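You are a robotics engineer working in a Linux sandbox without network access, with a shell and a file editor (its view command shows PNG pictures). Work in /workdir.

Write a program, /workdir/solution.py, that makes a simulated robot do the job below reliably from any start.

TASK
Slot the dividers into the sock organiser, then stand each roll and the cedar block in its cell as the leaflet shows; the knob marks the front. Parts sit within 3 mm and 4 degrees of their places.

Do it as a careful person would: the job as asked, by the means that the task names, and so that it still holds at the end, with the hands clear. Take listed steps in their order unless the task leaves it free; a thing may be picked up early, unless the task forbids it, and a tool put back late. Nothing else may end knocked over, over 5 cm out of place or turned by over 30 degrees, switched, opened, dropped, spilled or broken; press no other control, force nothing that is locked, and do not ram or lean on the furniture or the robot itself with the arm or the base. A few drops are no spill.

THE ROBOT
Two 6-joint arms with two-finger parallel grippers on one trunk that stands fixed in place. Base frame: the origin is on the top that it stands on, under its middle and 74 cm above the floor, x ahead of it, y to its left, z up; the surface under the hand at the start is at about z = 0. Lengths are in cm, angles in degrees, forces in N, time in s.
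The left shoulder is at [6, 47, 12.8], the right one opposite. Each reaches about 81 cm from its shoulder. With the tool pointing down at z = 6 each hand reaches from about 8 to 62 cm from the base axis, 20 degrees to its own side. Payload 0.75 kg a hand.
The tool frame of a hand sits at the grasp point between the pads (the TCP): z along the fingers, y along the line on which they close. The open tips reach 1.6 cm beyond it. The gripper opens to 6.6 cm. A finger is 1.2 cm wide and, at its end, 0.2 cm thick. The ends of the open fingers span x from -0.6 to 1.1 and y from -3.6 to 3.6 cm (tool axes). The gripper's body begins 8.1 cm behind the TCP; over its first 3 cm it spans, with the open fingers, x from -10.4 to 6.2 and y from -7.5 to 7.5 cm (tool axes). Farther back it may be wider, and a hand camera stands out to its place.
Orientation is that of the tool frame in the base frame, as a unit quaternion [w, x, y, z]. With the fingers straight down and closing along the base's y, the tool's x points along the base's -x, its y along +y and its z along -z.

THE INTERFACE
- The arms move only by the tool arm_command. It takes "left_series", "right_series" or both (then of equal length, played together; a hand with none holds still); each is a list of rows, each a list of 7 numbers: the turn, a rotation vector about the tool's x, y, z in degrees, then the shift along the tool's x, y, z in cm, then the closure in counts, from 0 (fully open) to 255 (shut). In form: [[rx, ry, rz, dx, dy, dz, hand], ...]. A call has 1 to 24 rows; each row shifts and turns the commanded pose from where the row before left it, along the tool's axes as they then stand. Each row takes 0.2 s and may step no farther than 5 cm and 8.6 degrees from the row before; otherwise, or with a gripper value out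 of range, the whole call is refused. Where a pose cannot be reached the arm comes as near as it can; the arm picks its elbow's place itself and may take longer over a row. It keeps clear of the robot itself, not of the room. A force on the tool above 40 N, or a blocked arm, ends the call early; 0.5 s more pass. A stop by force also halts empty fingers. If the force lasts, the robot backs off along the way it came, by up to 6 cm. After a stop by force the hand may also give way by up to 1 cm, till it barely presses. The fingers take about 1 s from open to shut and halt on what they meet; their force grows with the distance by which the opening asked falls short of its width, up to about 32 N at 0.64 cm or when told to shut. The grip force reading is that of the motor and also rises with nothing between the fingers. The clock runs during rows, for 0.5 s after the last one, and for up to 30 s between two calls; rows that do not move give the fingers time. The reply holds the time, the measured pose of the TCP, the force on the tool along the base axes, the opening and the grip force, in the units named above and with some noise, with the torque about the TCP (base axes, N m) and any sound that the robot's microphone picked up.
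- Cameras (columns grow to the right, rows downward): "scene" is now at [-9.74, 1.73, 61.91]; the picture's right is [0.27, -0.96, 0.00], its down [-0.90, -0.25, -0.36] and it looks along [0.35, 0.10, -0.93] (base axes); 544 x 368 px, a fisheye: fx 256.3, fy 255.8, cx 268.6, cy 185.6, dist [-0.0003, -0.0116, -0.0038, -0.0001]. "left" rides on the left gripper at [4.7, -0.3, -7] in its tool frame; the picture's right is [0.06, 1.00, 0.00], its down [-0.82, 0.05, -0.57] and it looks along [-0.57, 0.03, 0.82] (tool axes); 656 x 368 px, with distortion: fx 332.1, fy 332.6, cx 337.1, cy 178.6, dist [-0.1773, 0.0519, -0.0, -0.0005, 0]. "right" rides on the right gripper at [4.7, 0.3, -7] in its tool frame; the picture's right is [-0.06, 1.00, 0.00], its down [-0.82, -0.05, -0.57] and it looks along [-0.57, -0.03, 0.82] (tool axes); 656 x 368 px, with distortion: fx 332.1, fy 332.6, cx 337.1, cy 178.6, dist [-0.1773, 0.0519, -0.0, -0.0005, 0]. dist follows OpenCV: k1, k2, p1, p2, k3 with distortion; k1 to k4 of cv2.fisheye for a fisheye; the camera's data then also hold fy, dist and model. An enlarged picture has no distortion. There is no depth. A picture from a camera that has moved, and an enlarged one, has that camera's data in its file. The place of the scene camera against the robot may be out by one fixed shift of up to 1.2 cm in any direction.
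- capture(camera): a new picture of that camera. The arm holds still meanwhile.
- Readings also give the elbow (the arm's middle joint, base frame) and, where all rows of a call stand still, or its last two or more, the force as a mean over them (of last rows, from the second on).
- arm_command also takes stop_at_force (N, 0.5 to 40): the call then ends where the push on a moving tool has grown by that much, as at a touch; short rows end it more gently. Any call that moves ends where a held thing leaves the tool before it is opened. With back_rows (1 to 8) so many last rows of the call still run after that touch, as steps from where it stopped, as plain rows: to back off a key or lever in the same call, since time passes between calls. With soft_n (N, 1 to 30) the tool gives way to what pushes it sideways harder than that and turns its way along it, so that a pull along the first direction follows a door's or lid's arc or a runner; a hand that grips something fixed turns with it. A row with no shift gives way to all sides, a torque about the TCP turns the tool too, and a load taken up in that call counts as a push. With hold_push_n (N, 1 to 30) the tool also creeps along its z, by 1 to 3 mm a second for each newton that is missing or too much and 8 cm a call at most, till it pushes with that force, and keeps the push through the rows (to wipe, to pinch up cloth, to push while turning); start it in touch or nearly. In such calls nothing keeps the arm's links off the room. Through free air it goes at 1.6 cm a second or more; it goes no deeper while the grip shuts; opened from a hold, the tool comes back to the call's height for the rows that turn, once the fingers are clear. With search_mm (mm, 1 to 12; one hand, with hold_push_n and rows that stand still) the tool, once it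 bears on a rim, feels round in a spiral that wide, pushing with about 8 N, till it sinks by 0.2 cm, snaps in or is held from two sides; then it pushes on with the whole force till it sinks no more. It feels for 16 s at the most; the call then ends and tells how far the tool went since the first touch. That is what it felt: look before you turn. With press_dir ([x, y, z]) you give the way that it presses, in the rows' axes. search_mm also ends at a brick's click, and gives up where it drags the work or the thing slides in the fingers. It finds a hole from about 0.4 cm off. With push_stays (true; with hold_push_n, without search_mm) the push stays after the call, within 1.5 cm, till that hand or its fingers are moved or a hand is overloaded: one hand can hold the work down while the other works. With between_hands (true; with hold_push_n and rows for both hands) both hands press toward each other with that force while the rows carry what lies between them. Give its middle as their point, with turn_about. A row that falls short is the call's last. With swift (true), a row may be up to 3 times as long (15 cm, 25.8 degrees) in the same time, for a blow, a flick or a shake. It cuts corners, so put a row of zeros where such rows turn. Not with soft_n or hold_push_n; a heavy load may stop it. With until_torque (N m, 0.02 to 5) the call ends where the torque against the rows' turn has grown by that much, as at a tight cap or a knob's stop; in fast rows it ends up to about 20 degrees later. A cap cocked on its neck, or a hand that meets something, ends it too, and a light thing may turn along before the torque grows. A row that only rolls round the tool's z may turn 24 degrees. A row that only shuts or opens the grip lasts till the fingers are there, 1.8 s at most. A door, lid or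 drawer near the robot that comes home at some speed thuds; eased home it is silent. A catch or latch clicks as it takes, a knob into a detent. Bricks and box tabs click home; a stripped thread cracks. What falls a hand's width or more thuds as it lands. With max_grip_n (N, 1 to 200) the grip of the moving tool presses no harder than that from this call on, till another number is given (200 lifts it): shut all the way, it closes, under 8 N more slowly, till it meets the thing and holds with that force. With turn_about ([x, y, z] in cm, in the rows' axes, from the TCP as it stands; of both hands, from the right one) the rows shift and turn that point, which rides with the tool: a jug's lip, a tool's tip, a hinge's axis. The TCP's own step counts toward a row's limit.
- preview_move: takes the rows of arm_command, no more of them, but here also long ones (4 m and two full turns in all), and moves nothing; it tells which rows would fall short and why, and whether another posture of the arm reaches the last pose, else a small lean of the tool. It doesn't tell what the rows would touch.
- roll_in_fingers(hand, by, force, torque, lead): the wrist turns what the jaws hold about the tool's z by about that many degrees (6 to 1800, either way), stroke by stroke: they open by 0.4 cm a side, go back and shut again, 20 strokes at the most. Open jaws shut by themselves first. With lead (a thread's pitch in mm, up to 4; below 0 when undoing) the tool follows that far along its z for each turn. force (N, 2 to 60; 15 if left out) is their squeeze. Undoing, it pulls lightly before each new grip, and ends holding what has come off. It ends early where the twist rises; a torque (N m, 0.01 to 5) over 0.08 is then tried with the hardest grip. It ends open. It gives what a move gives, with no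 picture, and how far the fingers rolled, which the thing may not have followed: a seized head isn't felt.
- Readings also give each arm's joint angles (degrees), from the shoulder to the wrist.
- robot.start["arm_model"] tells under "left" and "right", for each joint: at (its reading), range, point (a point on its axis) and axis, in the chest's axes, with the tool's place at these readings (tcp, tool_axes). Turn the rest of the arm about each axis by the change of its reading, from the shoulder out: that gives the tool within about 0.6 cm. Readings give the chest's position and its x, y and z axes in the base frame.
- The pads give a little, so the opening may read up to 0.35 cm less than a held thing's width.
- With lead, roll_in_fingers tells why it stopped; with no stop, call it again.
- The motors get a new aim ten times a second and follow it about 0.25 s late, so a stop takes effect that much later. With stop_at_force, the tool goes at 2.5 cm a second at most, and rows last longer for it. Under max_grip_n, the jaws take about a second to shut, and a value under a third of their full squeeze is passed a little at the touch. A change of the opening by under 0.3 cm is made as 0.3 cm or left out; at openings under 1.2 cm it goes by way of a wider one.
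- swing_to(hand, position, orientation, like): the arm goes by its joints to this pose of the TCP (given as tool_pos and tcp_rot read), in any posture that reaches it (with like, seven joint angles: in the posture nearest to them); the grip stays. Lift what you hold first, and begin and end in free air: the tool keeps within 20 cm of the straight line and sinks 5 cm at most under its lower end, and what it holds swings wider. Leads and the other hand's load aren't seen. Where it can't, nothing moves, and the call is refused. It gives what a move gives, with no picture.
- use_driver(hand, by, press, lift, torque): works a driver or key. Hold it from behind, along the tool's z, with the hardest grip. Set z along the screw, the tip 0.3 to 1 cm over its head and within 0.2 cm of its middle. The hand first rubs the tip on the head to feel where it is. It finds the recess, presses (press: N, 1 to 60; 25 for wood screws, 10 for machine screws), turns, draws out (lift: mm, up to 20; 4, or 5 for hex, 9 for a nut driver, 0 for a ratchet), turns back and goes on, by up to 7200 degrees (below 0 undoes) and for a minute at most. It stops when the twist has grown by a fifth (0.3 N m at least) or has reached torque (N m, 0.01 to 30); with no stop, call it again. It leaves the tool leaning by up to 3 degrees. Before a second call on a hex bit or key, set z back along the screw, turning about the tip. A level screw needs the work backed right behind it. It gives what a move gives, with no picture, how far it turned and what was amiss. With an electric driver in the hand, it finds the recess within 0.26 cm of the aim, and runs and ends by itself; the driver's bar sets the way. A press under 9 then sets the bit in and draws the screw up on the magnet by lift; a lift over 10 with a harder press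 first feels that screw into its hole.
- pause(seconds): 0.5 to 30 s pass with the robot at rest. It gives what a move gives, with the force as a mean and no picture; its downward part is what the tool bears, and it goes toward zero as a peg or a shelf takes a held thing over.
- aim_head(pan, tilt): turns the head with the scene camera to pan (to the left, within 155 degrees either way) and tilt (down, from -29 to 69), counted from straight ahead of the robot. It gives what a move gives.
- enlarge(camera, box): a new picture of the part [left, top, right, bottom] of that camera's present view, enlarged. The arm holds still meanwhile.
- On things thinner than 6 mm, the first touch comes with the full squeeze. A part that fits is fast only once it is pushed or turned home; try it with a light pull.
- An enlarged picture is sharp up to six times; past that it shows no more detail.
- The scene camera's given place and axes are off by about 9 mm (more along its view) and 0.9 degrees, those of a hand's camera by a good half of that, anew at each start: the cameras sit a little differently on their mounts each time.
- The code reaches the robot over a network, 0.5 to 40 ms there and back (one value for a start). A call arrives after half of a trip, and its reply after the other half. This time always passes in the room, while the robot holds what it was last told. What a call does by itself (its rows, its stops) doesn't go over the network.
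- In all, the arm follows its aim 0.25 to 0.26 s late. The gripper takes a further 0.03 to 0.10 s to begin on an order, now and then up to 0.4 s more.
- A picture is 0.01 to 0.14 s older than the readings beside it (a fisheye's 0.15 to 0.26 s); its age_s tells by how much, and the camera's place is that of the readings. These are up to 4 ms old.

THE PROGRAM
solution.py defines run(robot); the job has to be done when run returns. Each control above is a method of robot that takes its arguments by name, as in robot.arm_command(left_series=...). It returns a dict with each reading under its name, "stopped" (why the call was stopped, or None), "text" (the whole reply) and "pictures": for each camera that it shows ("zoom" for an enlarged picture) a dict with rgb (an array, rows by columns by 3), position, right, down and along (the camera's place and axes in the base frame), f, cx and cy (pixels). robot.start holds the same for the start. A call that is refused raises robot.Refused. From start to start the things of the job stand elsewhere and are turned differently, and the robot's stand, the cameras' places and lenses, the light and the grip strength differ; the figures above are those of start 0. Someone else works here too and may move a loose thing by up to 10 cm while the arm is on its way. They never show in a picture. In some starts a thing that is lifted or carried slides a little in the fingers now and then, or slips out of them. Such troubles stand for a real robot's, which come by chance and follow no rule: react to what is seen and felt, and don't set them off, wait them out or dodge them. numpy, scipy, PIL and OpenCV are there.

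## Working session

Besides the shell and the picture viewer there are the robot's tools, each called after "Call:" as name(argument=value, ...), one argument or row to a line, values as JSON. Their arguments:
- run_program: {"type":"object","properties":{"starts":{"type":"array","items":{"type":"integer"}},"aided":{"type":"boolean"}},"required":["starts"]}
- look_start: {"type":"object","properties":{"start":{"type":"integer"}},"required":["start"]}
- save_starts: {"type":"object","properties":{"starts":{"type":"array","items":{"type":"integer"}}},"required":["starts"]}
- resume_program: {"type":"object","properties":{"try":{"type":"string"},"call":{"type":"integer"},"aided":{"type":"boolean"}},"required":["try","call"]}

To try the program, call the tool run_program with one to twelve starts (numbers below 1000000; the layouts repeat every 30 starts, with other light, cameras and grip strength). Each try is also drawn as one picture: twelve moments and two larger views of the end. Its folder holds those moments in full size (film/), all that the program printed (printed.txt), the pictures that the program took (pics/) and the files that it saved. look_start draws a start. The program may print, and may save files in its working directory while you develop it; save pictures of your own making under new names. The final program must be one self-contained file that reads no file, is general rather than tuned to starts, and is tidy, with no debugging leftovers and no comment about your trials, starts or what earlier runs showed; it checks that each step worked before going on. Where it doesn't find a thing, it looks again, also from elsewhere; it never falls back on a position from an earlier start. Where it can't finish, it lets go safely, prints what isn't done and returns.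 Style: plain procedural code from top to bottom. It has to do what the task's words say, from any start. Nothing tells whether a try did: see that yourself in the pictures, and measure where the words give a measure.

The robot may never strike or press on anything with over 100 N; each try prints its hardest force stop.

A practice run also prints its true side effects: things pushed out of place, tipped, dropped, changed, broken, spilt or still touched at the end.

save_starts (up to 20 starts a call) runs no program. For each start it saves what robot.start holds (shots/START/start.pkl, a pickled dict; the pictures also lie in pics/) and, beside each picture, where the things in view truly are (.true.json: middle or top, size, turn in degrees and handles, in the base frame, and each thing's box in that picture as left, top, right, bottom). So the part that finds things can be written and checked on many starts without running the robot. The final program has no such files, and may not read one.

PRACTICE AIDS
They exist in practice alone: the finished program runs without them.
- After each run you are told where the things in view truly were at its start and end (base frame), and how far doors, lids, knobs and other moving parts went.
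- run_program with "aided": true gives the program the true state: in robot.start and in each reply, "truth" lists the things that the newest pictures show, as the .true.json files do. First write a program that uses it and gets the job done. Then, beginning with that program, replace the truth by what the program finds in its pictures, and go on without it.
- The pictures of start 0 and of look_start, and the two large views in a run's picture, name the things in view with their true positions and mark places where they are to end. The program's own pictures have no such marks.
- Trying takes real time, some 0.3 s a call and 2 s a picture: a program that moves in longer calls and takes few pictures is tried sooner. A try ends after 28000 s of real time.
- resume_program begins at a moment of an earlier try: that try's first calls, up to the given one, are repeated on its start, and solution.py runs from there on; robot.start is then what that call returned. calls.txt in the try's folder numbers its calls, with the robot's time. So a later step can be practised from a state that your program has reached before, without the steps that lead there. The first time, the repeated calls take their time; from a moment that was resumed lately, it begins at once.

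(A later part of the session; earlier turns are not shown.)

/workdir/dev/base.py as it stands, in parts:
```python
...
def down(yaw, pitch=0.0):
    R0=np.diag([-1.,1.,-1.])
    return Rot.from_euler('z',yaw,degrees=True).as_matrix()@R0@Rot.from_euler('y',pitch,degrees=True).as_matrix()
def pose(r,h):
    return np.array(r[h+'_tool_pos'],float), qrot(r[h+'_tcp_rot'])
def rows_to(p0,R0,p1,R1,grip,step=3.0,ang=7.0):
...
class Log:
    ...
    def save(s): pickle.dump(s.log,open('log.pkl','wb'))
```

View /workdir/view/a.png

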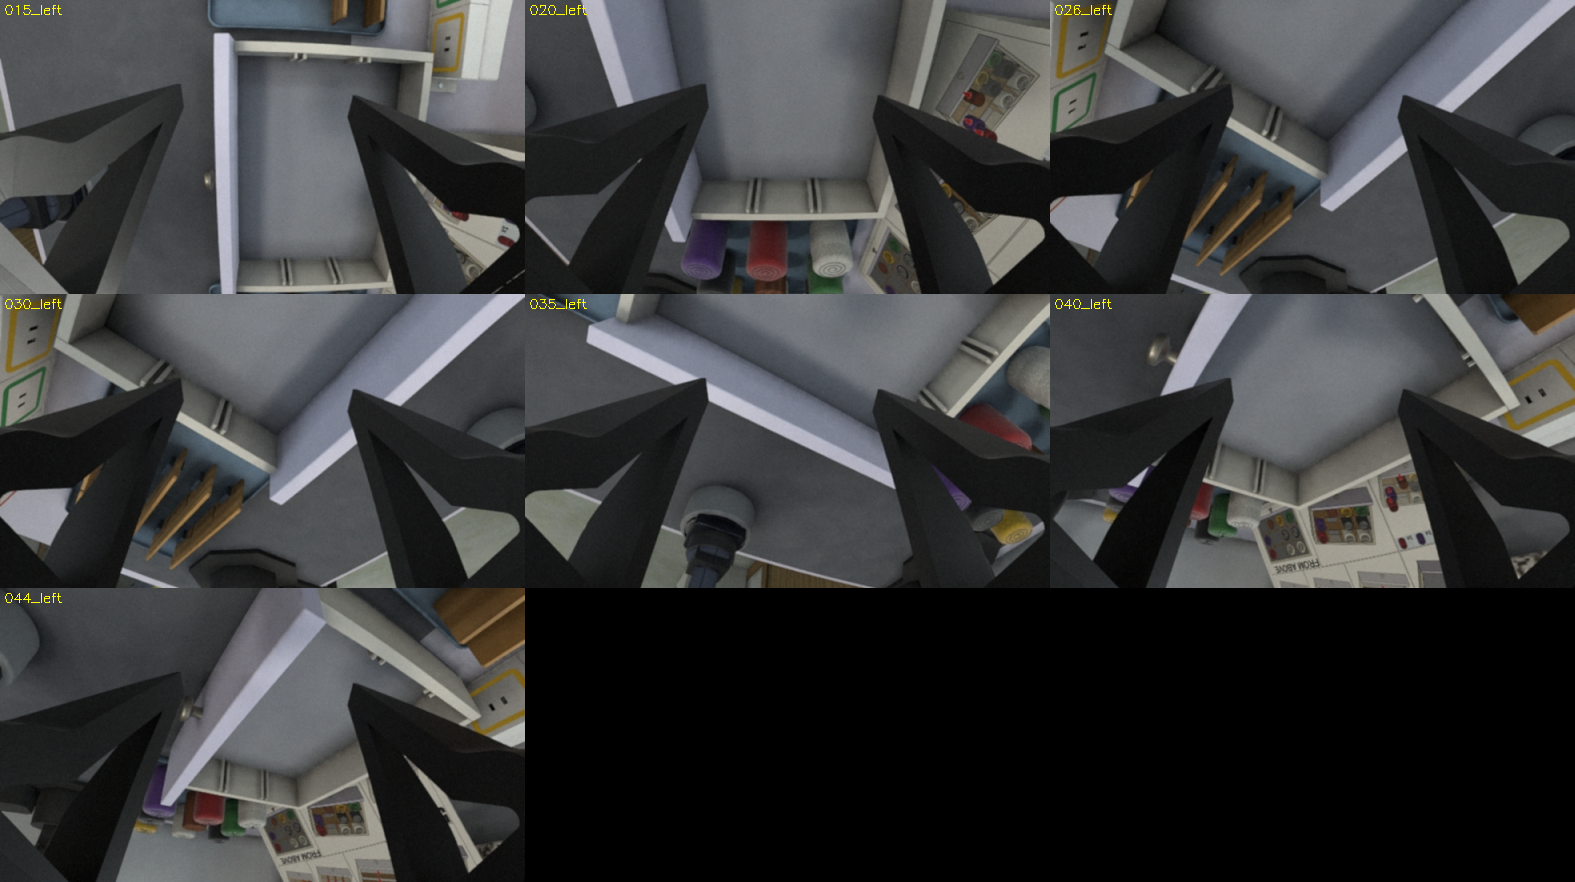

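```bash
cd /workdir; cat > dev/kin.py <<'E'
import numpy as np
from scipy.spatial.transform import Rotation as Rot
def rotm(v): return Rot.from_rotvec(v).as_matrix()
class Arm:
    def __init__(s,start,h):
        m=start['arm_model'][h]; k=[0,1,3,4,5,6]
        s.at=np.array(m['at'])[k]; s.pt=np.array(m['point'])[k]+start['chest position']; s.ax=np.array(m['axis'])[k]
        s.ax/=np.linalg.norm(s.ax,axis=1)[:,None]
        s.tcp=np.array(m['tcp'])+start['chest position']; s.R=Rot.from_matrix(np.array(m['tool_axes']).T).as_matrix()
    def fk(s,q):
        R=np.eye(3);t=np.zeros(3);A=[];P=[]
        for j in range(6):
            A.append(R@s.ax[j]);P.append(R@s.pt[j]+t)
            Q=rotm(s.ax[j]*np.radians(q[j]-s.at[j]))
            t=R@(s.pt[j]-Q@s.pt[j])+t; R=R@Q
        p=R@s.tcp+t
        A=np.array(A);P=np.array(P)
        J=np.vstack([np.cross(A,p-P).T,A.T])
        return p,R@s.R,J
    def ik(s,p,R,q):
        q=np.array(q,float)
        for i in range(20):
            p0,R0,J=s.fk(q)
            e=np.r_[p-p0,Rot.from_matrix(R@R0.T).as_rotvec()]
            q+=np.degrees(np.linalg.solve(J,e))
            if np.abs(e).max()<1e-7: break
        return q
E
cat > dev/an1.py <<'E'
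import sys; sys.path.insert(0,'dev')
from base import *; from kin import *
np.set_printoptions(precision=2,suppress=True,linewidth=200)
log=pickle.load(open('runs/006_start0/log.pkl','rb'))
A=Arm(log[0][2],'left')
prev=log[0][2]
pc,Rc=pose(prev,'left')
for n,k,r in log:
    if n not in('arm_command',) or 'left_series' not in k: prev=r if 'left_tool_pos' in r else prev; continue
    q=np.array(r['left_joint angles'])[[0,1,3,4,5,6]]
    p,R=pose(r,'left'); p1,R1,J=A.fk(q)
    q2=A.ik(p,R,q)
    tau=J[:3].T@np.array(r['left_ft_force'])/100+J[3:].T@np.array(r['left_moment'])
    pm,Rm=pose(prev,'left')
    for row in k['left_series']:
        pc=pc+Rc@row[3:6]; Rc=Rc@Rot.from_rotvec(row[:3],degrees=True).as_matrix()
        pm=pm+Rm@row[3:6]; Rm=Rm@Rot.from_rotvec(row[:3],degrees=True).as_matrix()
    qm=A.ik(pm,Rm,q)
    print(len(k['left_series']),np.array(k['left_series'][0][:6]),'q',q2,'tau',tau,'lag if from measured',qm-q2, np.abs(p1-p).max().round(2))
    prev=r
E
python3 dev/an1.py
```

```text
15 [ 0.05 -0.02 -0.02  0.27  2.9  -0.3 ] q [  3.63 -30.88 108.98   1.03 101.54   3.8 ] tau [-0.15 -0.19 -2.63 -0.15 -1.77  0.07] lag if from measured [ 2.33  0.19 -0.46 -1.03  0.68  2.12] 0.04
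14 [-1.17  1.19  6.35 -0.07 -2.38  0.31] q [ 64.92  22.34  59.92  -9.53 116.59 -27.73] tau [-0.41  0.92  3.53  0.25  2.12 -0.01] lag if from measured [-0.49 -0.5  -0.03  0.04 -0.4  -0.74] 0.02
5 [-0.02 -4.16  0.08 -1.83  1.45  0.96] q [ 57.25  29.67  59.23  -0.39  91.11 -32.96] tau [ 0.04 -1.75 -1.41 -0.1  -0.19  0.03] lag if from measured [ 0.   -0.21  1.39  0.36 -1.13  0.17] 0.02
24 [-0.   -0.02  6.92  0.12 -0.12 -0.06] q [  58.02   23.35   69.71    0.45   88.09 -175.27] tau [-0.41 -0.45 -4.87  0.01 -3.87  0.06] lag if from measured [  0.24  -2.78   1.54  -0.43   0.01 -22.68] 0.04
2 [-0.   -0.02  6.92 -0.14  0.09 -0.06] q [  58.16   23.34   69.7     0.45   88.1  -175.13] tau [-0.12  0.17 -3.73  0.06 -3.36  0.04] lag if from measured [  0.1   -0.56   0.67   0.01  -0.07 -13.73] 0.04
19 [-0.5   0.31  6.66 -0.02  0.29 -0.18] q [  58.22   23.27   69.76    0.45   88.12 -175.22] tau [-0.64 -0.04 -3.51 -0.14 -3.08  0.06] lag if from measured [   3.12    4.25  -13.01    8.5    12.34 -122.21] 0.05
12 [-0.05  0.11 -6.95  0.08  0.32 -0.13] q [ 63.13  23.93  64.34  -0.45  90.83 -87.6 ] tau [-0.24  1.76  4.73  0.02  2.94 -0.01] lag if from measured [-0.23  1.62 -1.14  0.39  0.43  0.45] 0.04
15 [-1.09 -0.93 -6.63  0.15 -0.51  0.31] q [ 62.38  -0.08 110.19  -5.34  51.23  15.09] tau [-0.17 -0.21 -4.11 -0.07 -2.46  0.07] lag if from measured [-0.09 -0.99  0.65 -0.05 -0.41 -0.15] 0.02
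3 [ 1.16 -0.25  3.16  2.2  -0.64 -0.89] q [ 67.19 -12.34 122.85  -3.84  49.55   9.44] tau [-0.19 -0.27 -3.2  -0.26 -1.59 -0.03] lag if from measured [-0.1  -0.42  0.64  0.65 -0.03 -0.74] 0.05
7 [ 0.81  2.81  4.28 -2.55  0.58  0.66] q [ 59.25  34.38  51.38   0.33  93.84 -31.17] tau [ 0.02  1.52  4.38  0.15  3.43 -0.01] lag if from measured [-0.22  2.01 -2.63 -0.36  1.06  0.15] 0.06
1 [0. 0. 0. 0. 0. 0.] q [ 59.21  34.55  50.95   0.3   93.99 -31.29] tau [0.14 2.04 4.71 0.11 3.4  0.05] lag if from measured [-0.01 -0.03  0.07  0.   -0.04 -0.01] 0.03
1 [0. 0. 0. 0. 0. 0.] q [ 59.21  34.56  50.93   0.3   94.   -31.3 ] tau [0.17 2.02 4.67 0.17 3.37 0.03] lag if from measured [ 0.01 -0.01  0.03 -0.   -0.01  0.01] 0.03
1 [0. 0. 0. 0. 0. 0.] q [ 59.21  34.56  50.93   0.3   94.   -31.3 ] tau [-0.04  1.92  4.4   0.08  3.18  0.02] lag if from measured [0. 0. 0. 0. 0. 0.] 0.09
1 [ 0.   0.   0.   0.   0.1 -0. ] q [ 59.2   34.6   50.86   0.3   94.03 -31.3 ] tau [0.41 2.17 5.23 0.24 3.84 0.05] lag if from measured [-0.09  0.11 -0.19  0.    0.08 -0.09] 0.01
1 [ 0.   0.   0.   0.   0.1 -0. ] q [ 59.06  34.93  50.46   0.33  94.21 -31.44] tau [ 0.52  2.79  5.63  0.24  3.91 -0.  ] lag if from measured [ 0.04 -0.18  0.14 -0.03 -0.07  0.04] 0.06
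1 [ 0.   0.   0.   0.   0.1 -0. ] q [ 59.06  34.94  50.42   0.3   94.12 -31.44] tau [-0.14  2.35  5.29  0.01  3.83 -0.  ] lag if from measured [-0.09  0.14 -0.23  0.03  0.2  -0.09] 0.04
1 [ 0.   0.   0.   0.   0.1 -0. ] q [ 58.93  35.16  50.19   0.36  94.36 -31.57] tau [0.23 2.1  5.1  0.17 3.83 0.02] lag if from measured [ 0.04 -0.07 -0.03 -0.05 -0.12  0.04] 0.04
1 [ 0.   0.   0.   0.   0.1 -0. ] q [ 58.87  35.48  49.68   0.31  94.33 -31.63] tau [-0.23  2.29  5.31 -0.01  3.93 -0.  ] lag if from measured [-0.03 -0.16  0.24  0.05  0.14 -0.03] 0.07
1 [ 0.   0.   0.   0.   0.1 -0. ] q [ 58.83  35.58  49.52   0.31  94.39 -31.67] tau [ 0.33  2.39  5.19  0.2   3.73 -0.03] lag if from measured [-0.05  0.05 -0.11  0.    0.06 -0.05] 0.05
1 [ 0.   0.   0.  -0.  -0.1  0. ] q [ 58.78  35.61  49.55   0.31  94.33 -31.72] tau [ 0.08 -1.01 -0.64  0.1  -0.03  0.01] lag if from measured [ 0.14 -0.18  0.24 -0.   -0.06  0.14] 0.05
1 [ 0.   0.   0.  -0.  -0.1  0. ] q [ 58.77  35.62  49.55   0.31  94.32 -31.73] tau [ 0.01  0.62  1.62  0.06  1.29 -0.03] lag if from measured [ 0.1  -0.17  0.27 -0.   -0.11  0.1 ] 0.06
1 [ 0.   0.   0.  -0.  -0.1  0. ] q [ 58.77  35.62  49.55   0.31  94.32 -31.73] tau [-0.19 -0.7  -0.71 -0.02 -0.23 -0.03] lag if from measured [ 0.09 -0.16  0.27 -0.   -0.12  0.09] 0.06
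1 [ 0.   0.   0.  -0.  -0.1  0. ] q [ 58.9   35.75  49.58   0.25  94.42 -31.52] tau [-0.4  -2.27 -3.49 -0.1  -2.05 -0.03] lag if from measured [-0.03 -0.28  0.24  0.06 -0.21 -0.11] 0.03
1 [ 0.   0.   0.  -0.  -0.1  0. ] q [ 58.95  35.73  49.64   0.25  94.37 -31.48] tau [ 0.04 -1.97 -2.92  0.06 -1.72 -0.05] lag if from measured [ 0.05 -0.14  0.2  -0.   -0.07  0.04] 0.05
1 [ 0.   0.   0.  -0.  -0.1  0. ] q [ 58.96  35.71  49.69   0.25  94.33 -31.47] tau [ 0.06 -1.33 -2.45  0.07 -1.6  -0.05] lag if from measured [ 0.08 -0.14  0.22 -0.   -0.08  0.08] 0.06
1 [ 0.   0.   0.  -0.  -0.1  0. ] q [ 59.03  35.69  50.46   0.36  94.04 -31.31] tau [-0.25 -1.86 -4.5   0.02 -3.29 -0.01] lag if from measured [ 0.02 -0.13 -0.49 -0.11  0.18 -0.07] 0.06
1 [ 0.   0.   0.  -0.  -0.1  0. ] q [ 59.25  35.64  50.94   0.3   93.86 -31.26] tau [-0.04 -1.81 -4.84  0.04 -3.65 -0.02] lag if from measured [-0.12 -0.09 -0.22  0.06  0.06  0.05] 0.04
1 [ 0.   0.   0.  -0.  -0.1  0. ] q [ 59.42  35.68  51.12   0.22  93.78 -31.1 ] tau [-0.13 -1.99 -5.12  0.07 -3.8  -0.03] lag if from measured [-0.07 -0.19  0.08  0.08 -0.03 -0.07] 0.04
1 [ 0.   0.   0.  -0.  -0.1  0. ] q [ 59.52  35.57  51.76   0.28  93.46 -30.99] tau [ 0.18 -1.63 -5.98  0.14 -4.86  0.  ] lag if from measured [-0.01 -0.04 -0.39 -0.06  0.21 -0.01] 0.06
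1 [ 0.   0.   0.  -0.   0.   0.2] q [ 59.57  35.57  52.06   0.25  93.05 -30.94] tau [-0.25 -1.44 -5.44  0.02 -4.39 -0.02] lag if from measured [-0.05 -0.03  0.13  0.03  0.01 -0.05] 0.03
1 [ 0.   0.   0.  -0.   0.   0.2] q [ 59.55  35.48  52.74   0.28  92.57 -30.97] tau [-0.55 -1.6  -5.89 -0.12 -4.74 -0.01] lag if from measured [ 0.03  0.07 -0.26 -0.03  0.08  0.02] 0.05
1 [ 0.   0.   0.  -0.   0.   0.2] q [ 59.55  35.54  52.74   0.28  92.52 -30.97] tau [-0.57 -1.12 -5.45 -0.15 -4.56 -0.02] lag if from measured [-0.   -0.07  0.42 -0.   -0.34 -0.  ] 0.04
1 [ 0.   0.   0.  -0.   0.   0.2] q [ 59.54  35.58  52.95   0.28  92.26 -30.98] tau [-0.01 -1.39 -5.5   0.09 -4.43  0.03] lag if from measured [ 0.01 -0.06  0.19  0.   -0.14  0.01] 0.06
1 [ 0.   0.   0.  -0.   0.   0.2] q [ 59.54  35.48  53.83   0.28  91.48 -30.9 ] tau [ 0.02 -1.5  -5.96  0.1  -4.76 -0.01] lag if from measured [-0.01  0.08 -0.47 -0.    0.39 -0.09] 0.05
1 [ 0.   0.   0.  -0.   0.   0.2] q [ 59.56  35.39  54.25   0.28  91.15 -30.88] tau [ 0.3  -0.19 -3.39  0.2  -3.04  0.01] lag if from measured [-0.02  0.09 -0.04 -0.   -0.05 -0.02] 0.04
1 [ 0.   0.   0.   0.  -0.  -0.2] q [ 59.56  35.39  54.22   0.28  91.19 -30.88] tau [ 0.11  0.51 -1.86  0.15 -2.13 -0.01] lag if from measured [-0.    0.   -0.35  0.    0.35  0.  ] 0.05
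1 [ 0.   0.   0.   0.  -0.  -0.2] q [ 59.55  35.36  54.27   0.2   91.3  -30.81] tau [-0.06  3.21  2.07  0.04  0.   -0.03] lag if from measured [ 0.01  0.04 -0.45  0.08  0.27 -0.07] 0.07
1 [ 0.   0.   0.   0.  -0.  -0.2] q [ 59.56  35.37  53.57   0.28  91.86 -30.95] tau [-0.29  2.75  2.13 -0.06  0.32  0.01] lag if from measured [-0.01 -0.    0.31 -0.08 -0.17  0.15] 0.03
1 [ 0.   0.   0.   0.  -0.  -0.2] q [ 59.58  35.31  53.54   0.2   92.09 -30.94] tau [ 0.34  2.97  2.01  0.18  0.07 -0.02] lag if from measured [-0.01  0.07 -0.37  0.08  0.16 -0.01] 0.04
1 [ 0.   0.   0.   0.  -0.  -0.2] q [ 59.59  35.38  52.82   0.2   92.73 -30.93] tau [ 0.49  2.95  1.91  0.23 -0.02 -0.  ] lag if from measured [-0.01 -0.06  0.31 -0.   -0.25 -0.01] 0.04
1 [ 0.   0.   0.   0.  -0.  -0.2] q [ 59.55  35.39  51.77   0.25  93.52 -30.96] tau [-0.12  2.38  2.08 -0.01  0.49 -0.  ] lag if from measured [ 0.04  0.01  0.63 -0.05 -0.39  0.04] 0.06
1 [ 0.   0.   0.   0.  -0.  -0.2] q [ 59.57  35.27  51.43   0.22  93.88 -30.94] tau [0.35 2.63 2.54 0.21 0.84 0.03] lag if from measured [-0.02  0.15 -0.09  0.03  0.05 -0.02] 0.05
1 [ 0.   0.   0.   0.  -0.  -0.2] q [ 59.55  35.34  51.14   0.25  94.19 -30.96] tau [-0.02  2.89  2.59  0.04  0.72  0.02] lag if from measured [ 0.02 -0.04 -0.16 -0.03  0.09  0.02] 0.06
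1 [ 0.   0.   0.   0.  -0.  -0.2] q [ 59.56  35.31  50.7    0.25  94.67 -30.95] tau [-0.41  2.45  2.46 -0.1   0.88  0.02] lag if from measured [-0.01  0.07 -0.   -0.   -0.06 -0.01] 0.05
1 [ 0.   0.   0.   0.  -0.  -0.2] q [ 59.56  35.25  50.03   0.28  95.03 -30.94] tau [-0.02  2.96  3.3   0.02  1.43 -0.  ] lag if from measured [-0.    0.1   0.21 -0.03  0.05 -0.  ] 0.04
1 [0.  0.  0.3 0.  0.  0. ] q [ 59.56  35.28  49.94   0.28  95.09 -30.94] tau [-0.05  2.07  2.12  0.03  0.77 -0.  ] lag if from measured [-0.01 -0.03  0.09 -0.   -0.06 -0.31] 0.03
1 [0.  0.  0.3 0.  0.  0. ] q [ 59.58  35.22  50.02   0.17  95.11 -31.09] tau [0.14 2.28 2.57 0.15 1.08 0.05] lag if from measured [-0.02  0.07 -0.08  0.11 -0.02 -0.15] 0.02
1 [0.  0.  0.3 0.  0.  0. ] q [ 59.55  35.21  50.     0.19  95.25 -31.37] tau [ 0.06  2.38  2.82  0.14  1.27 -0.  ] lag if from measured [ 0.04  0.01  0.02 -0.03 -0.14 -0.02] 0.03
1 [0.  0.  0.3 0.  0.  0. ] q [ 59.66  35.3   49.81   0.08  95.39 -31.5 ] tau [0.02 2.39 2.79 0.12 1.26 0.01] lag if from measured [-0.12 -0.09  0.19  0.11 -0.13 -0.16] 0.05
1 [ 0.   0.  -0.3  0.   0.   0. ] q [ 59.66  35.3   49.78   0.08  95.41 -31.5 ] tau [-0.13  1.24  0.74  0.08 -0.08  0.02] lag if from measured [-0.   -0.    0.02  0.   -0.02  0.3 ] 0.05
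1 [ 0.   0.  -0.3  0.   0.   0. ] q [ 59.67  35.33  49.69   0.08  95.47 -31.5 ] tau [ 0.5   1.32  0.78  0.3  -0.1   0.04] lag if from measured [-0.01 -0.03  0.09  0.   -0.06  0.29] 0.06
1 [ 0.   0.  -0.3  0.   0.   0. ] q [ 59.74  35.27  49.63   0.11  95.7  -31.1 ] tau [-0.11  2.19  3.38 -0.18  1.97 -0.02] lag if from measured [-0.07  0.06  0.06 -0.03 -0.24 -0.1 ] 0.07
1 [ 0.   0.  -0.3  0.   0.   0. ] q [ 59.78  35.2   49.44   0.05  95.74 -31.07] tau [ 0.26  0.99  1.59 -0.02  1.    0.  ] lag if from measured [-0.03  0.07  0.19  0.06 -0.03  0.27] 0.07
1 [ 0.   0.  -0.3  0.   0.   0. ] q [ 59.71  35.2   49.43   0.14  95.6  -30.8 ] tau [-0.07 -1.46 -3.06  0.11 -2.07  0.02] lag if from measured [ 0.06 -0.01  0.01 -0.08  0.13  0.03] 0.07
1 [ 0.   0.  -0.3  0.   0.   0. ] q [ 59.74  35.22  49.39   0.14  95.62 -30.61] tau [-0.04 -1.08 -2.97 -0.07 -2.28  0.02] lag if from measured [-0.03 -0.02  0.04 -0.   -0.02  0.11] 0.07
```

```bash
cd /workdir; cat > dev/an2.py <<'E'
import sys; sys.path.insert(0,'dev')
from base import *; from kin import *
np.set_printoptions(precision=2,suppress=True,linewidth=200)
log=pickle.load(open('runs/006_start0/log.pkl','rb'))
A=Arm(log[0][2],'left')
prev=log[0][2]
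pc,Rc=pose(prev,'left')
i=0
for n,k,r in log:
    if n not in('arm_command',) or 'left_series' not in k: prev=r if 'left_tool_pos' in r else prev; continue
    i+=1
    q=np.array(r['left_joint angles'])[[0,1,3,4,5,6]]
    p,R=pose(r,'left'); p1,R1,J=A.fk(q)
    q2=A.ik(p,R,q)
    if i==7: pc,Rc=pose(prev,'left')
    for row in k['left_series']:
        pc=pc+Rc@row[3:6]; Rc=Rc@Rot.from_rotvec(row[:3],degrees=True).as_matrix()
    qm=A.ik(pc,Rc,q)
    tau=J[:3,:3].T@np.array(r['left_ft_force'])/100
    print(len(k['left_series']),np.array(k['left_series'][0][3:6]),'lag',qm-q2,pc-p,'tau',tau, np.array(r['left_moment']))
    prev=r
E
python3 dev/an2.py
```

```text
15 [ 0.27  2.9  -0.3 ] lag [ 2.33  0.19 -0.46 -1.03  0.68  2.12] [-0.12 -0.42  0.17] tau [-0.07  0.19 -2.25] [ 0.07 -0.39  0.08]
14 [-0.07 -2.38  0.31] lag [-0.11  0.91 -1.27 -0.26  0.45 -0.52] [ 0.27 -0.25 -0.06] tau [-0.42  1.16  3.78] [-0.27 -0.01 -0.01]
5 [-1.83  1.45  0.96] lag [-0.01  0.7   0.15  0.31 -0.53 -0.25] [ 0.01 -0.2  -0.69] tau [ 0.07 -1.97 -1.63] [0.25 0.02 0.03]
24 [ 0.12 -0.12 -0.06] lag [  0.19  -2.04   1.58  -0.19  -0.32 -22.99] [-0.4   0.49  0.84] tau [-0.35 -0.39 -4.82] [-0.12  0.09  0.06]
2 [-0.14  0.09 -0.06] lag [  0.15  -2.72   2.42  -0.2   -0.44 -36.86] [-0.54  0.78  0.95] tau [-0.08  0.39 -3.51] [-0.23 -0.05  0.04]
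19 [-0.02  0.29 -0.18] lag [   3.97   -3.23   -2.98    4.42   13.32 -159.09] [-5.97  1.16  4.46] tau [-0.58  0.19 -3.28] [-0.25 -0.04  0.06]
12 [ 0.08  0.32 -0.13] lag [-0.23  1.62 -1.14  0.39  0.43  0.45] [ 0.23 -0.32 -0.76] tau [-0.25  2.13  5.1 ] [-0.38 -0.07 -0.01]
15 [ 0.15 -0.51  0.31] lag [-0.19  0.47  0.03  0.39 -0.18  0.04] [ 0.04 -0.03 -0.34] tau [-0.13 -0.29 -4.19] [0.01 0.15 0.04]
3 [ 2.2  -0.64 -0.89] lag [-0.26  0.07  0.66  1.06 -0.28 -0.68] [-0.22  0.19 -0.43] tau [-0.17 -0.6  -3.53] [0.34 0.04 0.02]
7 [-2.55  0.58  0.66] lag [-0.41  1.9  -1.16  0.33  0.29  0.01] [ 0.41 -0.18 -1.12] tau [0.01 1.67 4.53] [-0.21  0.06 -0.01]
1 [0. 0. 0.] lag [-0.37  1.73 -0.73  0.36  0.14  0.12] [ 0.33 -0.12 -1.19] tau [0.19 2.37 5.04] [-0.31 -0.12  0.05]
1 [0. 0. 0.] lag [-0.36  1.71 -0.7   0.36  0.13  0.13] [ 0.32 -0.12 -1.19] tau [0.2  2.33 4.97] [-0.32 -0.06  0.03]
1 [0. 0. 0.] lag [-0.36  1.71 -0.7   0.36  0.13  0.13] [ 0.32 -0.12 -1.19] tau [-0.02  2.2   4.69] [-0.3  -0.06  0.02]
1 [ 0.   0.1 -0. ] lag [-0.45  1.83 -0.89  0.36  0.22  0.04] [ 0.41 -0.11 -1.2 ] tau [0.46 2.5  5.56] [-0.33 -0.1   0.05]
1 [ 0.   0.1 -0. ] lag [-0.41  1.65 -0.76  0.33  0.15  0.08] [ 0.37 -0.1  -1.11] tau [0.52 3.13 5.97] [-0.32 -0.13  0.  ]
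1 [ 0.   0.1 -0. ] lag [-0.5   1.79 -0.99  0.35  0.35 -0.01] [ 0.43 -0.07 -1.12] tau [-0.14  2.68  5.62] [-0.33 -0.1   0.  ]
1 [ 0.   0.1 -0. ] lag [-0.46  1.73 -1.03  0.3   0.23  0.03] [ 0.44 -0.12 -1.04] tau [0.25 2.36 5.36] [-0.27 -0.06  0.02]
1 [ 0.   0.1 -0. ] lag [-0.49  1.57 -0.8   0.35  0.38  0.  ] [ 0.38  0.   -1.02] tau [-0.23  2.63  5.66] [-0.34 -0.1   0.  ]
1 [ 0.   0.1 -0. ] lag [-0.54  1.63 -0.91  0.35  0.44 -0.05] [ 0.43  0.01 -1.01] tau [0.3  2.77 5.58] [-0.38 -0.12 -0.03]
1 [-0.  -0.1  0. ] lag [-0.41  1.44 -0.67  0.35  0.38  0.09] [ 0.29  0.   -0.97] tau [ 0.09 -1.08 -0.71] [0.03 0.09 0.01]
1 [-0.  -0.1  0. ] lag [-0.31  1.27 -0.39  0.35  0.27  0.19] [ 0.18  0.   -0.96] tau [-0.02  0.66  1.66] [-0.07  0.04 -0.03]
1 [-0.  -0.1  0. ] lag [-0.21  1.12 -0.12  0.35  0.15  0.28] [ 0.09  0.   -0.96] tau [-0.22 -0.87 -0.89] [ 0.12  0.14 -0.03]
1 [-0.  -0.1  0. ] lag [-0.25  0.84  0.12  0.41 -0.06  0.17] [ 0.09  0.02 -0.83] tau [-0.43 -2.63 -3.85] [ 0.28  0.23 -0.03]
1 [-0.  -0.1  0. ] lag [-0.2   0.7   0.32  0.41 -0.12  0.21] [ 0.03  0.04 -0.81] tau [-0.01 -2.19 -3.14] [ 0.16  0.16 -0.05]
1 [-0.  -0.1  0. ] lag [-0.12  0.57  0.53  0.41 -0.2   0.3 ] [-0.06  0.04 -0.79] tau [ 0.01 -1.57 -2.69] [ 0.18  0.17 -0.05]
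1 [-0.  -0.1  0. ] lag [-0.1   0.43  0.03  0.3  -0.02  0.23] [-0.   -0.02 -0.41] tau [-0.26 -2.22 -4.87] [ 0.26  0.28 -0.01]
1 [-0.  -0.1  0. ] lag [-0.22  0.34 -0.19  0.36  0.05  0.27] [ 0.1  -0.01 -0.21] tau [-0.06 -2.16 -5.19] [ 0.27  0.22 -0.02]
1 [-0.  -0.1  0. ] lag [-0.29  0.15 -0.11  0.44  0.02  0.21] [ 0.12  0.03 -0.08] tau [-0.16 -2.36 -5.49] [ 0.26  0.29 -0.03]
1 [-0.  -0.1  0. ] lag [-0.3   0.11 -0.5   0.39  0.23  0.19] [ 0.17 -0.    0.16] tau [ 0.18 -1.97 -6.32] [0.26 0.22 0.  ]
1 [-0.   0.   0.2] lag [-0.35  0.08 -0.37  0.41  0.24  0.14] [0.17 0.05 0.12] tau [-0.27 -1.81 -5.82] [ 0.27  0.28 -0.02]
1 [-0.   0.   0.2] lag [-0.33  0.15 -0.63  0.38  0.31  0.16] [ 0.19 -0.01  0.19] tau [-0.56 -1.94 -6.24] [ 0.26  0.24 -0.01]
1 [-0.   0.   0.2] lag [-0.33  0.07 -0.2   0.38 -0.03  0.16] [0.18 0.01 0.04] tau [-0.59 -1.47 -5.8 ] [ 0.27  0.23 -0.02]
1 [-0.   0.   0.2] lag [-0.31  0.02 -0.01  0.38 -0.17  0.17] [ 0.16  0.02 -0.01] tau [ 0.02 -1.76 -5.87] [0.28 0.25 0.03]
1 [-0.   0.   0.2] lag [-0.32  0.1  -0.48  0.38  0.22  0.08] [0.18 0.   0.16] tau [ 0.01 -1.88 -6.34] [ 0.29  0.26 -0.01]
1 [-0.   0.   0.2] lag [-0.33  0.19 -0.52  0.38  0.17  0.06] [ 0.21 -0.02  0.1 ] tau [ 0.31 -0.47 -3.68] [0.21 0.21 0.01]
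1 [ 0.  -0.  -0.2] lag [-0.34  0.2  -0.88  0.38  0.52  0.07] [ 0.21 -0.02  0.28] tau [ 0.1   0.55 -1.82] [-0.09  0.07 -0.01]
1 [ 0.  -0.  -0.2] lag [-0.33  0.24 -1.33  0.47  0.79 -0.  ] [ 0.21 -0.09  0.48] tau [-0.09  3.56  2.42] [-0.34 -0.11 -0.03]
1 [ 0.  -0.  -0.2] lag [-0.34  0.24 -1.04  0.38  0.63  0.15] [ 0.22 -0.03  0.32] tau [-0.28  3.11  2.49] [-0.34 -0.13  0.01]
1 [ 0.  -0.  -0.2] lag [-0.36  0.32 -1.42  0.47  0.8   0.14] [ 0.24 -0.1   0.45] tau [0.32 3.33 2.38] [-0.35 -0.13 -0.02]
1 [ 0.  -0.  -0.2] lag [-0.37  0.27 -1.12  0.47  0.55  0.13] [ 0.24 -0.07  0.34] tau [0.49 3.34 2.3 ] [-0.36 -0.15  0.  ]
1 [ 0.  -0.  -0.2] lag [-0.33  0.29 -0.5   0.41  0.16  0.17] [ 0.19 -0.02  0.  ] tau [-0.12  2.75  2.45] [-0.34 -0.15  0.  ]
1 [ 0.  -0.  -0.2] lag [-0.36  0.44 -0.6   0.44  0.21  0.14] [ 0.22 -0.03 -0.09] tau [0.38 2.95 2.85] [-0.31 -0.1   0.03]
1 [ 0.  -0.  -0.2] lag [-0.34  0.4  -0.76  0.41  0.31  0.17] [ 0.22 -0.05  0.03] tau [-0.    3.26  2.97] [-0.35 -0.15  0.02]
1 [ 0.  -0.  -0.2] lag [-0.35  0.48 -0.77  0.41  0.24  0.16] [ 0.24 -0.07 -0.03] tau [-0.39  2.77  2.78] [-0.3  -0.11  0.02]
1 [ 0.  -0.  -0.2] lag [-0.35  0.58 -0.57  0.39  0.3   0.16] [ 0.21  0.   -0.23] tau [-0.02  3.32  3.66] [-0.33 -0.15  0.  ]
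1 [0. 0. 0.] lag [-0.35  0.55 -0.48  0.39  0.24 -0.15] [ 0.21  0.01 -0.25] tau [-0.05  2.4   2.45] [-0.31 -0.12  0.  ]
1 [0. 0. 0.] lag [-0.37  0.62 -0.56  0.5   0.22 -0.3 ] [ 0.21 -0.03 -0.27] tau [0.19 2.65 2.94] [-0.36 -0.11  0.05]
1 [0. 0. 0.] lag [-0.34  0.63 -0.54  0.47  0.08 -0.32] [ 0.21 -0.08 -0.29] tau [0.06 2.77 3.2 ] [-0.39 -0.09  0.  ]
1 [0. 0. 0.] lag [-0.45  0.54 -0.34  0.58 -0.05 -0.48] [ 0.26 -0.03 -0.31] tau [0.03 2.72 3.13] [-0.35 -0.07  0.01]
1 [0. 0. 0.] lag [-0.45  0.54 -0.32  0.58 -0.07 -0.18] [ 0.26 -0.03 -0.32] tau [-0.11  1.43  0.93] [-0.23  0.01  0.02]
1 [0. 0. 0.] lag [-0.46  0.51 -0.23  0.58 -0.14  0.11] [ 0.26 -0.02 -0.34] tau [0.54 1.53 1.  ] [-0.24 -0.02  0.04]
1 [0. 0. 0.] lag [-0.53  0.57 -0.17  0.55 -0.37  0.01] [ 0.36 -0.04 -0.43] tau [-0.13  2.56  3.75] [-0.26 -0.29 -0.02]
1 [0. 0. 0.] lag [-0.57  0.64  0.02  0.61 -0.4   0.28] [ 0.35  0.   -0.59] tau [0.26 1.08 1.68] [-0.02 -0.15  0.  ]
1 [0. 0. 0.] lag [-0.5   0.63  0.03  0.53 -0.27  0.31] [ 0.3   0.03 -0.59] tau [-0.05 -1.85 -3.45] [0.27 0.31 0.02]
1 [0. 0. 0.] lag [-0.53  0.61  0.07  0.53 -0.29  0.42] [ 0.32  0.05 -0.59] tau [-0.02 -1.31 -3.2 ] [0.24 0.06 0.02]
```

```bash
cd /workdir; cat dev/base.py > solution.py; cat >> solution.py <<'E'
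def run(robot):
    robot=Log(robot)
    r=robot.start
    def go(h,p,R,grip=0):
        nonlocal r
        p0,R0=pose(r,h)
        rows=rows_to(p0,R0,np.array(p,float),R,grip)
        for i in range(0,len(rows),24):
            r=robot.arm_command(**{h+'_series':rows[i:i+24]})
    go('left',[33,8,18],down(-90))
    Rn=down(-90)
    def step(d,n=1,rot=(0,0,0),pad=0,**k):
        nonlocal r
        dd=Rn.T@np.array(d,float)/n
        r=robot.arm_command(left_series=[[*[x/n for x in rot],*map(float,dd),0]]*n+[[0]*7]*pad,**k)
    for i in range(12): step([0.001,0,0])
    for i in range(12): step([0.02*(-1)**i,0,0])
    for i in range(12): step([0,0,2*(-1)**i])
    for i in range(12): step([0,0,2*(-1)**i],4,pad=3)
    for i in range(12): step([2*(-1)**i,0,0],2)
    for i in range(10): step([0,0.3,0])
    step([0,-3,0],3)
    for i in range(4): r=robot.pause(seconds=3)
    for i in range(10): step([0,0,-0.3],3)
    step([0,0,3],3)
    for i in range(10): step([0,0,-0.3],1,stop_at_force=30)
    step([0,0,3],3)
    robot.save()
E
cat > dev/an2.py <<'E'
import sys; sys.path.insert(0,'dev')
from base import *; from kin import *
np.set_printoptions(precision=2,suppress=True,linewidth=200,floatmode='fixed',sign=' ')
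log=pickle.load(open(sys.argv[1]+'/log.pkl','rb'))
A=Arm(log[0][2],'left')
prev=log[0][2]
pc,Rc=pose(prev,'left')
for n,k,r in log:
    if n not in('arm_command','pause'): continue
    q=np.array(r['left_joint angles'])[[0,1,3,4,5,6]]
    p,R=pose(r,'left'); p1,R1,J=A.fk(q)
    q2=A.ik(p,R,q); p0=pc
    for row in k.get('left_series',[]):
        pc=pc+Rc@row[3:6]; Rc=Rc@Rot.from_rotvec(row[:3],degrees=True).as_matrix()
    qm=A.ik(pc,Rc,q)
    print(np.round(pc-p0,1),'lag',(qm-q2)[[0,1,2,4]],pc-p,'F',np.round(r['left_ft_force']).astype(int))
    prev=r
E
```

```text
(no output)
```

Call:
run_program(
  starts=[0],
)

```text
start 0: the program ran to its end; ended at 106 s after 98 calls; force stops 0; side effects: none; picture: runs/007_start0/film.png
truly, at the start (base frame, cm): sock organiser middle [31.5, 2.0, 4.4], turned -90.0 degrees; long divider middle [37.8, 33.8, 2.9], turned -90.0 degrees; long divider middle [33.8, 33.8, 2.9], turned -90.0 degrees; short divider middle [29.8, 33.8, 2.9], turned -90.0 degrees; short divider middle [25.8, 33.9, 2.9], turned -90.0 degrees; short divider middle [21.8, 33.9, 2.9], turned -90.0 degrees; sock roll middle [30.5, -37.2, 4.0], turned -90.0 degrees; sock roll middle [38.7, -20.8, 4.0], turned -90.0 degrees; sock roll middle [22.3, -29.0, 4.0], turned -90.0 degrees; sock roll middle [38.7, -37.2, 4.0], turned -90.0 degrees; sock roll middle [38.7, -29.0, 4.0], turned -90.0 degrees; sock roll middle [22.3, -37.2, 4.0], turned -90.0 degrees; rolled tie middle [30.5, -20.8, 4.2], turned -90.0 degrees; rolled tie middle [22.3, -20.8, 4.2], turned -90.0 degrees; cedar block middle [30.5, -29.0, 3.9], turned -90.0 degrees; sock tray middle [30.5, -29.0, 0.6], turned -90.0 degrees
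truly, at the end (base frame, cm): sock organiser middle [31.5, 2.0, 4.4], turned -90.0 degrees; long divider middle [37.8, 33.8, 2.9], turned -90.0 degrees; long divider middle [33.8, 33.8, 2.9], turned -90.0 degrees; short divider middle [29.8, 33.8, 2.9], turned -90.0 degrees; short divider middle [25.8, 33.9, 2.9], turned -90.0 degrees; short divider middle [21.8, 33.9, 2.9], turned -90.0 degrees; sock roll middle [30.5, -37.2, 4.0], turned -90.0 degrees; sock roll middle [38.7, -20.8, 4.0], turned -90.0 degrees; sock roll middle [22.3, -29.0, 4.0], turned -90.0 degrees; sock roll middle [38.7, -37.2, 4.0], turned -90.0 degrees; sock roll middle [38.7, -29.0, 4.0], turned -90.0 degrees; sock roll middle [22.3, -37.2, 4.0], turned -90.0 degrees; rolled tie middle [30.5, -20.8, 4.2], turned -90.0 degrees; rolled tie middle [22.3, -20.8, 4.2], turned -90.0 degrees; cedar block middle [30.5, -29.0, 3.9], turned -90.0 degrees; sock tray middle [30.5, -29.0, 0.6], turned -90.0 degrees
```

```bash
cd /workdir; python3 dev/an2.py $(ls -d runs/* | tail -1) | sed 's/0\.00/0/g; s/  */ /g'
```

```text
[ 4.20 6.40 -4.90] lag [ 0.19 -1.00 0.38 -0.26] [-0.12 0.07 0.63] F [ 9 -13 2]
[ 0 0 0] lag [ 0.18 -0.96 0.34 -0.26] [-0.11 0.06 0.62] F [ 8 -13 1]
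[ 0 0 0] lag [ 0.18 -0.96 0.36 -0.28] [-0.11 0.06 0.61] F [ 7 -12 2]
[ 0 0 0] lag [ 0.19 -0.94 0.34 -0.29] [-0.11 0.05 0.60] F [ 8 -12 1]
[ 0 0 0] lag [ 0.18 -0.91 0.31 -0.28] [-0.10 0.04 0.59] F [ 7 -12 1]
[ 0 0 0] lag [ 0.18 -0.91 0.33 -0.30] [-0.10 0.04 0.58] F [ 7 -11 2]
[ 0 0 0] lag [ 0.20 -0.90 0.34 -0.32] [-0.10 0.03 0.57] F [ 7 -11 1]
[ 0 0 0] lag [ 0.20 -0.90 0.35 -0.34] [-0.10 0.03 0.56] F [ 7 -11 1]
[ 0 0 0] lag [ 0.20 -0.88 0.34 -0.34] [-0.10 0.02 0.55] F [ 6 -10 1]
[ 0 0 0] lag [ 0.19 -0.86 0.33 -0.35] [-0.09 0.02 0.54] F [ 7 -10 1]
[ 0 0 0] lag [ 0.20 -0.84 0.32 -0.36] [-0.09 0.01 0.53] F [ 6 -10 0]
[ 0 0 0] lag [ 0.20 -0.84 0.34 -0.38] [-0.09 0.01 0.52] F [ 7 -10 1]
[ 0 0 0] lag [ 0.20 -0.74 0.22 -0.25] [-0.10 -0 0.50] F [ 5 -10 1]
[ 0 0 0] lag [ 0.19 -0.70 0.17 -0.24] [-0.08 -0.01 0.49] F [ 5 -8 1]
[-0 0 0] lag [ 0.21 -0.73 0.23 -0.27] [-0.10 -0.01 0.48] F [ 5 -9 -1]
[ 0 0 0] lag [ 0.19 -0.67 0.16 -0.26] [-0.07 -0.02 0.47] F [ 6 -9 -1]
[-0 0 0] lag [ 0.21 -0.69 0.22 -0.29] [-0.09 -0.02 0.46] F [ 8 -10 3]
[ 0 0 0] lag [ 0.19 -0.67 0.18 -0.28] [-0.07 -0.02 0.46] F [ 7 -11 2]
[-0 0 0] lag [ 0.21 -0.67 0.21 -0.30] [-0.09 -0.03 0.45] F [ 3 -2 -2]
[ 0 0 0] lag [ 0.17 -0.61 0.10 -0.26] [-0.04 -0.03 0.45] F [ 4 -6 1]
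[-0 0 0] lag [ 0.19 -0.63 0.16 -0.30] [-0.06 -0.03 0.44] F [ 9 -13 4]
[ 0 0 0] lag [ 0.16 -0.60 0.10 -0.27] [-0.03 -0.03 0.44] F [ 4 -5 0]
[-0 0 0] lag [ 0.18 -0.62 0.16 -0.31] [-0.05 -0.03 0.43] F [ 3 -5 0]
[ 0 0 0] lag [ 0.16 -0.60 0.14 -0.31] [-0.03 -0.03 0.42] F [ 6 -7 1]
[-0 0 0] lag [ 0.22 -0.61 0.15 -0.30] [-0.05 -0.03 0.42] F [ 5 -7 2]
[ 0 0 2.00] lag [ 0.16 -0.43 -0.05 -0.18] [-0.03 -0.05 0.38] F [-5 6 -5]
[ 0 0 -2.00] lag [ 0.19 -0.64 0.69 -0.70] [-0.09 -0 0.17] F [ 8 -12 5]
[ 0 0 2.00] lag [ 0.22 -0.50 -1.02 0.29] [ 0.04 -0.17 0.94] F [-1 2 -6]
[ 0 0 -2.00] lag [ 0.09 -0.67 0.03 -0.35] [ 0.05 -0.03 0.54] F [ 9 -15 4]
[ 0 0 2.00] lag [ 0.04 -0.52 -1.39 0.55] [ 0.15 -0.13 1.15] F [ 1 0 -6]
[ 0 0 -2.00] lag [ 0.07 -0.67 -0.08 -0.25] [ 0.07 -0.02 0.59] F [ 9 -14 4]
[ 0 0 2.00] lag [ 0.08 -0.35 -1.46 0.59] [ 0.17 -0.15 1.05] F [ 0 1 -5]
[ 0 0 -2.00] lag [ 0.06 -0.50 0.09 -0.37] [ 0.06 -0.02 0.36] F [ 10 -14 4]
[ 0 0 2.00] lag [ 0.04 -0.33 -0.79 0.12] [ 0.15 -0.10 0.68] F [-2 2 -6]
[ 0 0 -2.00] lag [ 0.10 -0.54 -0.01 -0.44] [ 0.08 -0.08 0.45] F [ 10 -15 5]
[ 0 0 2.00] lag [ 0.11 -0.34 -1.01 0.36] [ 0.10 -0.12 0.81] F [-2 2 -6]
[ 0 0 -2.00] lag [ 0.08 -0.44 -0.15 -0.18] [ 0.06 -0.05 0.44] F [ 9 -14 5]
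[ 0 0 2.00] lag [ 0.13 -0.30 -1.34 0.52] [ 0.12 -0.17 0.94] F [-2 2 -6]
[ 0 0 -2.00] lag [ 0.12 -0.39 0.19 -0.33] [ 0.02 -0 0.22] F [ 9 -11 4]
[ 0 0 2.00] lag [ 0.15 -0.19 -0.04 -0.27] [ 0.07 -0.05 0.18] F [-7 8 -6]
[ 0 0 -2.00] lag [ 0.11 -0.29 -0.07 -0.16] [ 0.05 -0.03 0.28] F [ 9 -13 4]
[ 0 0 2.00] lag [ 0.09 -0.15 -0.88 0.26] [ 0.11 -0.13 0.58] F [-2 3 -7]
[ 0 0 -2.00] lag [ 0.13 -0.31 -0.21 -0.11] [ 0.06 -0.06 0.37] F [ 9 -13 4]
[ 0 0 2.00] lag [ 0.08 -0.10 -0.47 0.16] [ 0.08 -0.04 0.33] F [-6 8 -6]
[ 0 0 -2.00] lag [ 0.11 -0.33 0.14 -0.22] [ 0.01 0.01 0.20] F [ 7 -11 4]
[ 0 0 2.00] lag [ 0.13 -0.05 -0.87 0.40] [ 0.08 -0.10 0.50] F [-3 6 -6]
[ 0 0 -2.00] lag [ 0.17 -0.21 -0.26 0.08] [ 0.03 -0.03 0.31] F [ 8 -11 5]
[ 0 0 2.00] lag [ 0.12 -0.05 -1.21 0.62] [ 0.11 -0.12 0.67] F [-4 4 -6]
[ 0 0 -2.00] lag [ 0.11 -0.25 0.07 -0.12] [ 0 0.01 0.17] F [ 7 -10 6]
[ 2.00 -0 0] lag [-0.09 0.73 -0.94 0.39] [ 0.33 -0.06 -0.13] F [-10 14 -6]
[-2.00 0 0] lag [ 0.15 -0.85 -0.17 0.15] [-0.03 0.06 0.79] F [ 12 -16 4]
[ 2.00 -0 0] lag [-0.08 0.74 -1.11 0.54] [ 0.32 -0.07 -0.05] F [-10 13 -5]
[-2.00 0 0] lag [ 0.26 -0.69 -0.26 0.09] [-0.07 -0.05 0.71] F [ 12 -17 3]
[ 2.00 -0 0] lag [ 0.18 0.87 -1.23 0.54] [ 0.18 -0.24 -0.09] F [-11 13 -6]
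[-2.00 0 0] lag [ 0.33 -0.86 0.18 -0.18] [-0.16 -0.02 0.62] F [ 13 -17 5]
[ 2.00 -0 0] lag [ 0.04 0.83 -1.09 0.44] [ 0.26 -0.16 -0.13] F [-10 13 -7]
[-2.00 0 0] lag [ 0.16 -0.94 0.39 -0.32] [-0.06 0.09 0.57] F [ 11 -16 4]
[ 2.00 -0 0] lag [ 0.23 0.54 -0.46 0.19] [ 0.01 -0.16 -0.22] F [-9 14 -6]
[-2.00 0 0] lag [ 0.23 -1.34 0.82 -0.48] [-0.21 0.14 0.68] F [ 12 -16 4]
[ 2.00 -0 0] lag [ 0.20 0.41 -0.31 0.17] [ 0 -0.10 -0.19] F [-10 14 -6]
[-2.00 0 0] lag [ 0.24 -1.35 1.15 -0.79] [-0.22 0.14 0.52] F [ 12 -17 5]
[ 0 0.30 0] lag [ 0.05 -1.17 0.86 -0.68] [-0.05 0.17 0.52] F [ 12 -17 4]
[ 0 0.30 0] lag [ 0.02 -0.92 0.25 -0.20] [ 0.04 0.15 0.62] F [ 10 -17 4]
[ 0 0.30 0] lag [-0.06 -0.95 0.38 -0.29] [ 0.08 0.20 0.58] F [ 11 -17 5]
[ 0 0.30 0] lag [ 0.07 -0.84 0.31 -0.34] [ 0.02 0.10 0.52] F [ 11 -16 4]
[ 0 0.30 0] lag [-0.15 -1.19 0.54 -0.35] [ 0.07 0.27 0.68] F [ 11 -16 4]
[ 0 0.30 0] lag [-0.09 -0.94 -0.08 0.16] [ 0.10 0.20 0.80] F [ 11 -15 5]
[ 0 0.30 0] lag [-0 -0.94 0.14 0.05] [ 0.01 0.19 0.68] F [ 10 -16 3]
[ 0 0.30 0] lag [-0.06 -0.98 0.21 0.03] [ 0.06 0.26 0.67] F [ 11 -15 3]
[ 0 0.30 0] lag [-0.05 -0.97 0.06 0.03] [ 0.06 0.19 0.73] F [ 10 -15 3]
[ 0 0.30 0] lag [-0.13 -0.97 0.06 0.03] [ 0.11 0.23 0.73] F [ 10 -14 3]
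[ 0 -3.00 0] lag [ 0.16 1.12 -1.72 0.89] [ 0.20 -0.34 -0.02] F [-9 13 -6]
[ 0 0 0] lag [ 0.21 0.98 -1.51 0.95] [ 0.13 -0.26 -0.02] F [-7 12 -4]
[ 0 0 0] lag [ 0.20 0.92 -1.39 0.89] [ 0.12 -0.23 -0.03] F [-6 10 -4]
[ 0 0 0] lag [ 0.20 0.87 -1.29 0.84] [ 0.11 -0.21 -0.04] F [-5 7 -3]
[ 0 0 0] lag [ 0.18 0.84 -1.23 0.81] [ 0.12 -0.19 -0.05] F [-4 6 -2]
[ 0 0 -0.30] lag [ 0.19 0.83 -0.66 0.25] [ 0.11 -0.19 -0.34] F [-3 4 2]
[ 0 0 -0.30] lag [ 0.14 0.72 -0.11 -0.08] [ 0.08 -0.10 -0.54] F [ 2 -3 6]
[ 0 0 -0.30] lag [ 0.21 0.67 0.02 -0.17] [ 0.02 -0.11 -0.57] F [ 0 2 4]
[ 0 0 -0.30] lag [ 0.18 0.61 0.03 -0.11] [ 0.02 -0.07 -0.52] F [ 1 -2 6]
[ 0 0 -0.30] lag [ 0.16 0.64 0.15 -0.15] [ 0.01 -0.04 -0.61] F [ 2 -1 5]
[ 0 0 -0.30] lag [ 0.16 0.57 0.24 -0.17] [-0.01 -0.01 -0.60] F [ 1 -2 6]
[ 0 0 -0.30] lag [ 0.19 0.50 0.47 -0.32] [-0.05 0.01 -0.66] F [ 1 -1 5]
[ 0 0 -0.30] lag [ 0.19 0.61 0.16 -0.24] [ 0.01 -0.06 -0.59] F [ 2 -3 5]
[ 0 0 -0.30] lag [ 0.17 0.66 0.26 -0.27] [ 0 -0.03 -0.68] F [ 1 -2 5]
[ 0 0 -0.30] lag [ 0.18 0.64 0.04 -0.15] [ 0.02 -0.06 -0.55] F [ 3 -3 4]
[ 0 0 3.00] lag [ 0.13 0.35 -0.93 0.51] [ 0.08 -0.16 0.20] F [-6 10 -6]
[ 0 0 -0.30] lag [ 0.18 0.25 -0.15 -0.15] [ 0.05 -0.12 -0.13] F [ 0 1 1]
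[ 0 0 -0.30] lag [ 0.14 0.36 0.05 -0.12] [ 0.02 -0.05 -0.32] F [ 5 -5 5]
[ 0 0 -0.30] lag [ 0.13 0.31 0.37 -0.28] [-0.02 -0 -0.45] F [ 3 -3 6]
[ 0 0 -0.30] lag [ 0.13 0.41 -0.11 -0.01] [ 0.04 -0.06 -0.28] F [ 4 -5 6]
[ 0 0 -0.30] lag [ 0.18 0.42 0.05 -0.05] [ 0 -0.03 -0.37] F [ 2 -5 5]
[ 0 0 -0.30] lag [ 0.19 0.47 0.06 0] [-0.02 -0.02 -0.42] F [ 2 -4 5]
[ 0 0 -0.30] lag [ 0.18 0.49 0.10 -0.06] [-0.01 -0.02 -0.46] F [ 3 -3 6]
[ 0 0 -0.30] lag [ 0.19 0.56 -0.16 0.02] [ 0.03 -0.08 -0.38] F [ 2 -6 5]
[ 0 0 -0.30] lag [ 0.17 0.59 -0.13 0.07] [ 0.02 -0.05 -0.42] F [ 2 -4 5]
[ 0 0 -0.30] lag [ 0.17 0.60 0.28 -0.12] [-0.05 0.02 -0.64] F [ 1 -1 5]
[ 0 0 3.00] lag [ 0.21 0.22 -1.44 0.72] [ 0.14 -0.24 0.57] F [-4 7 -6]
```

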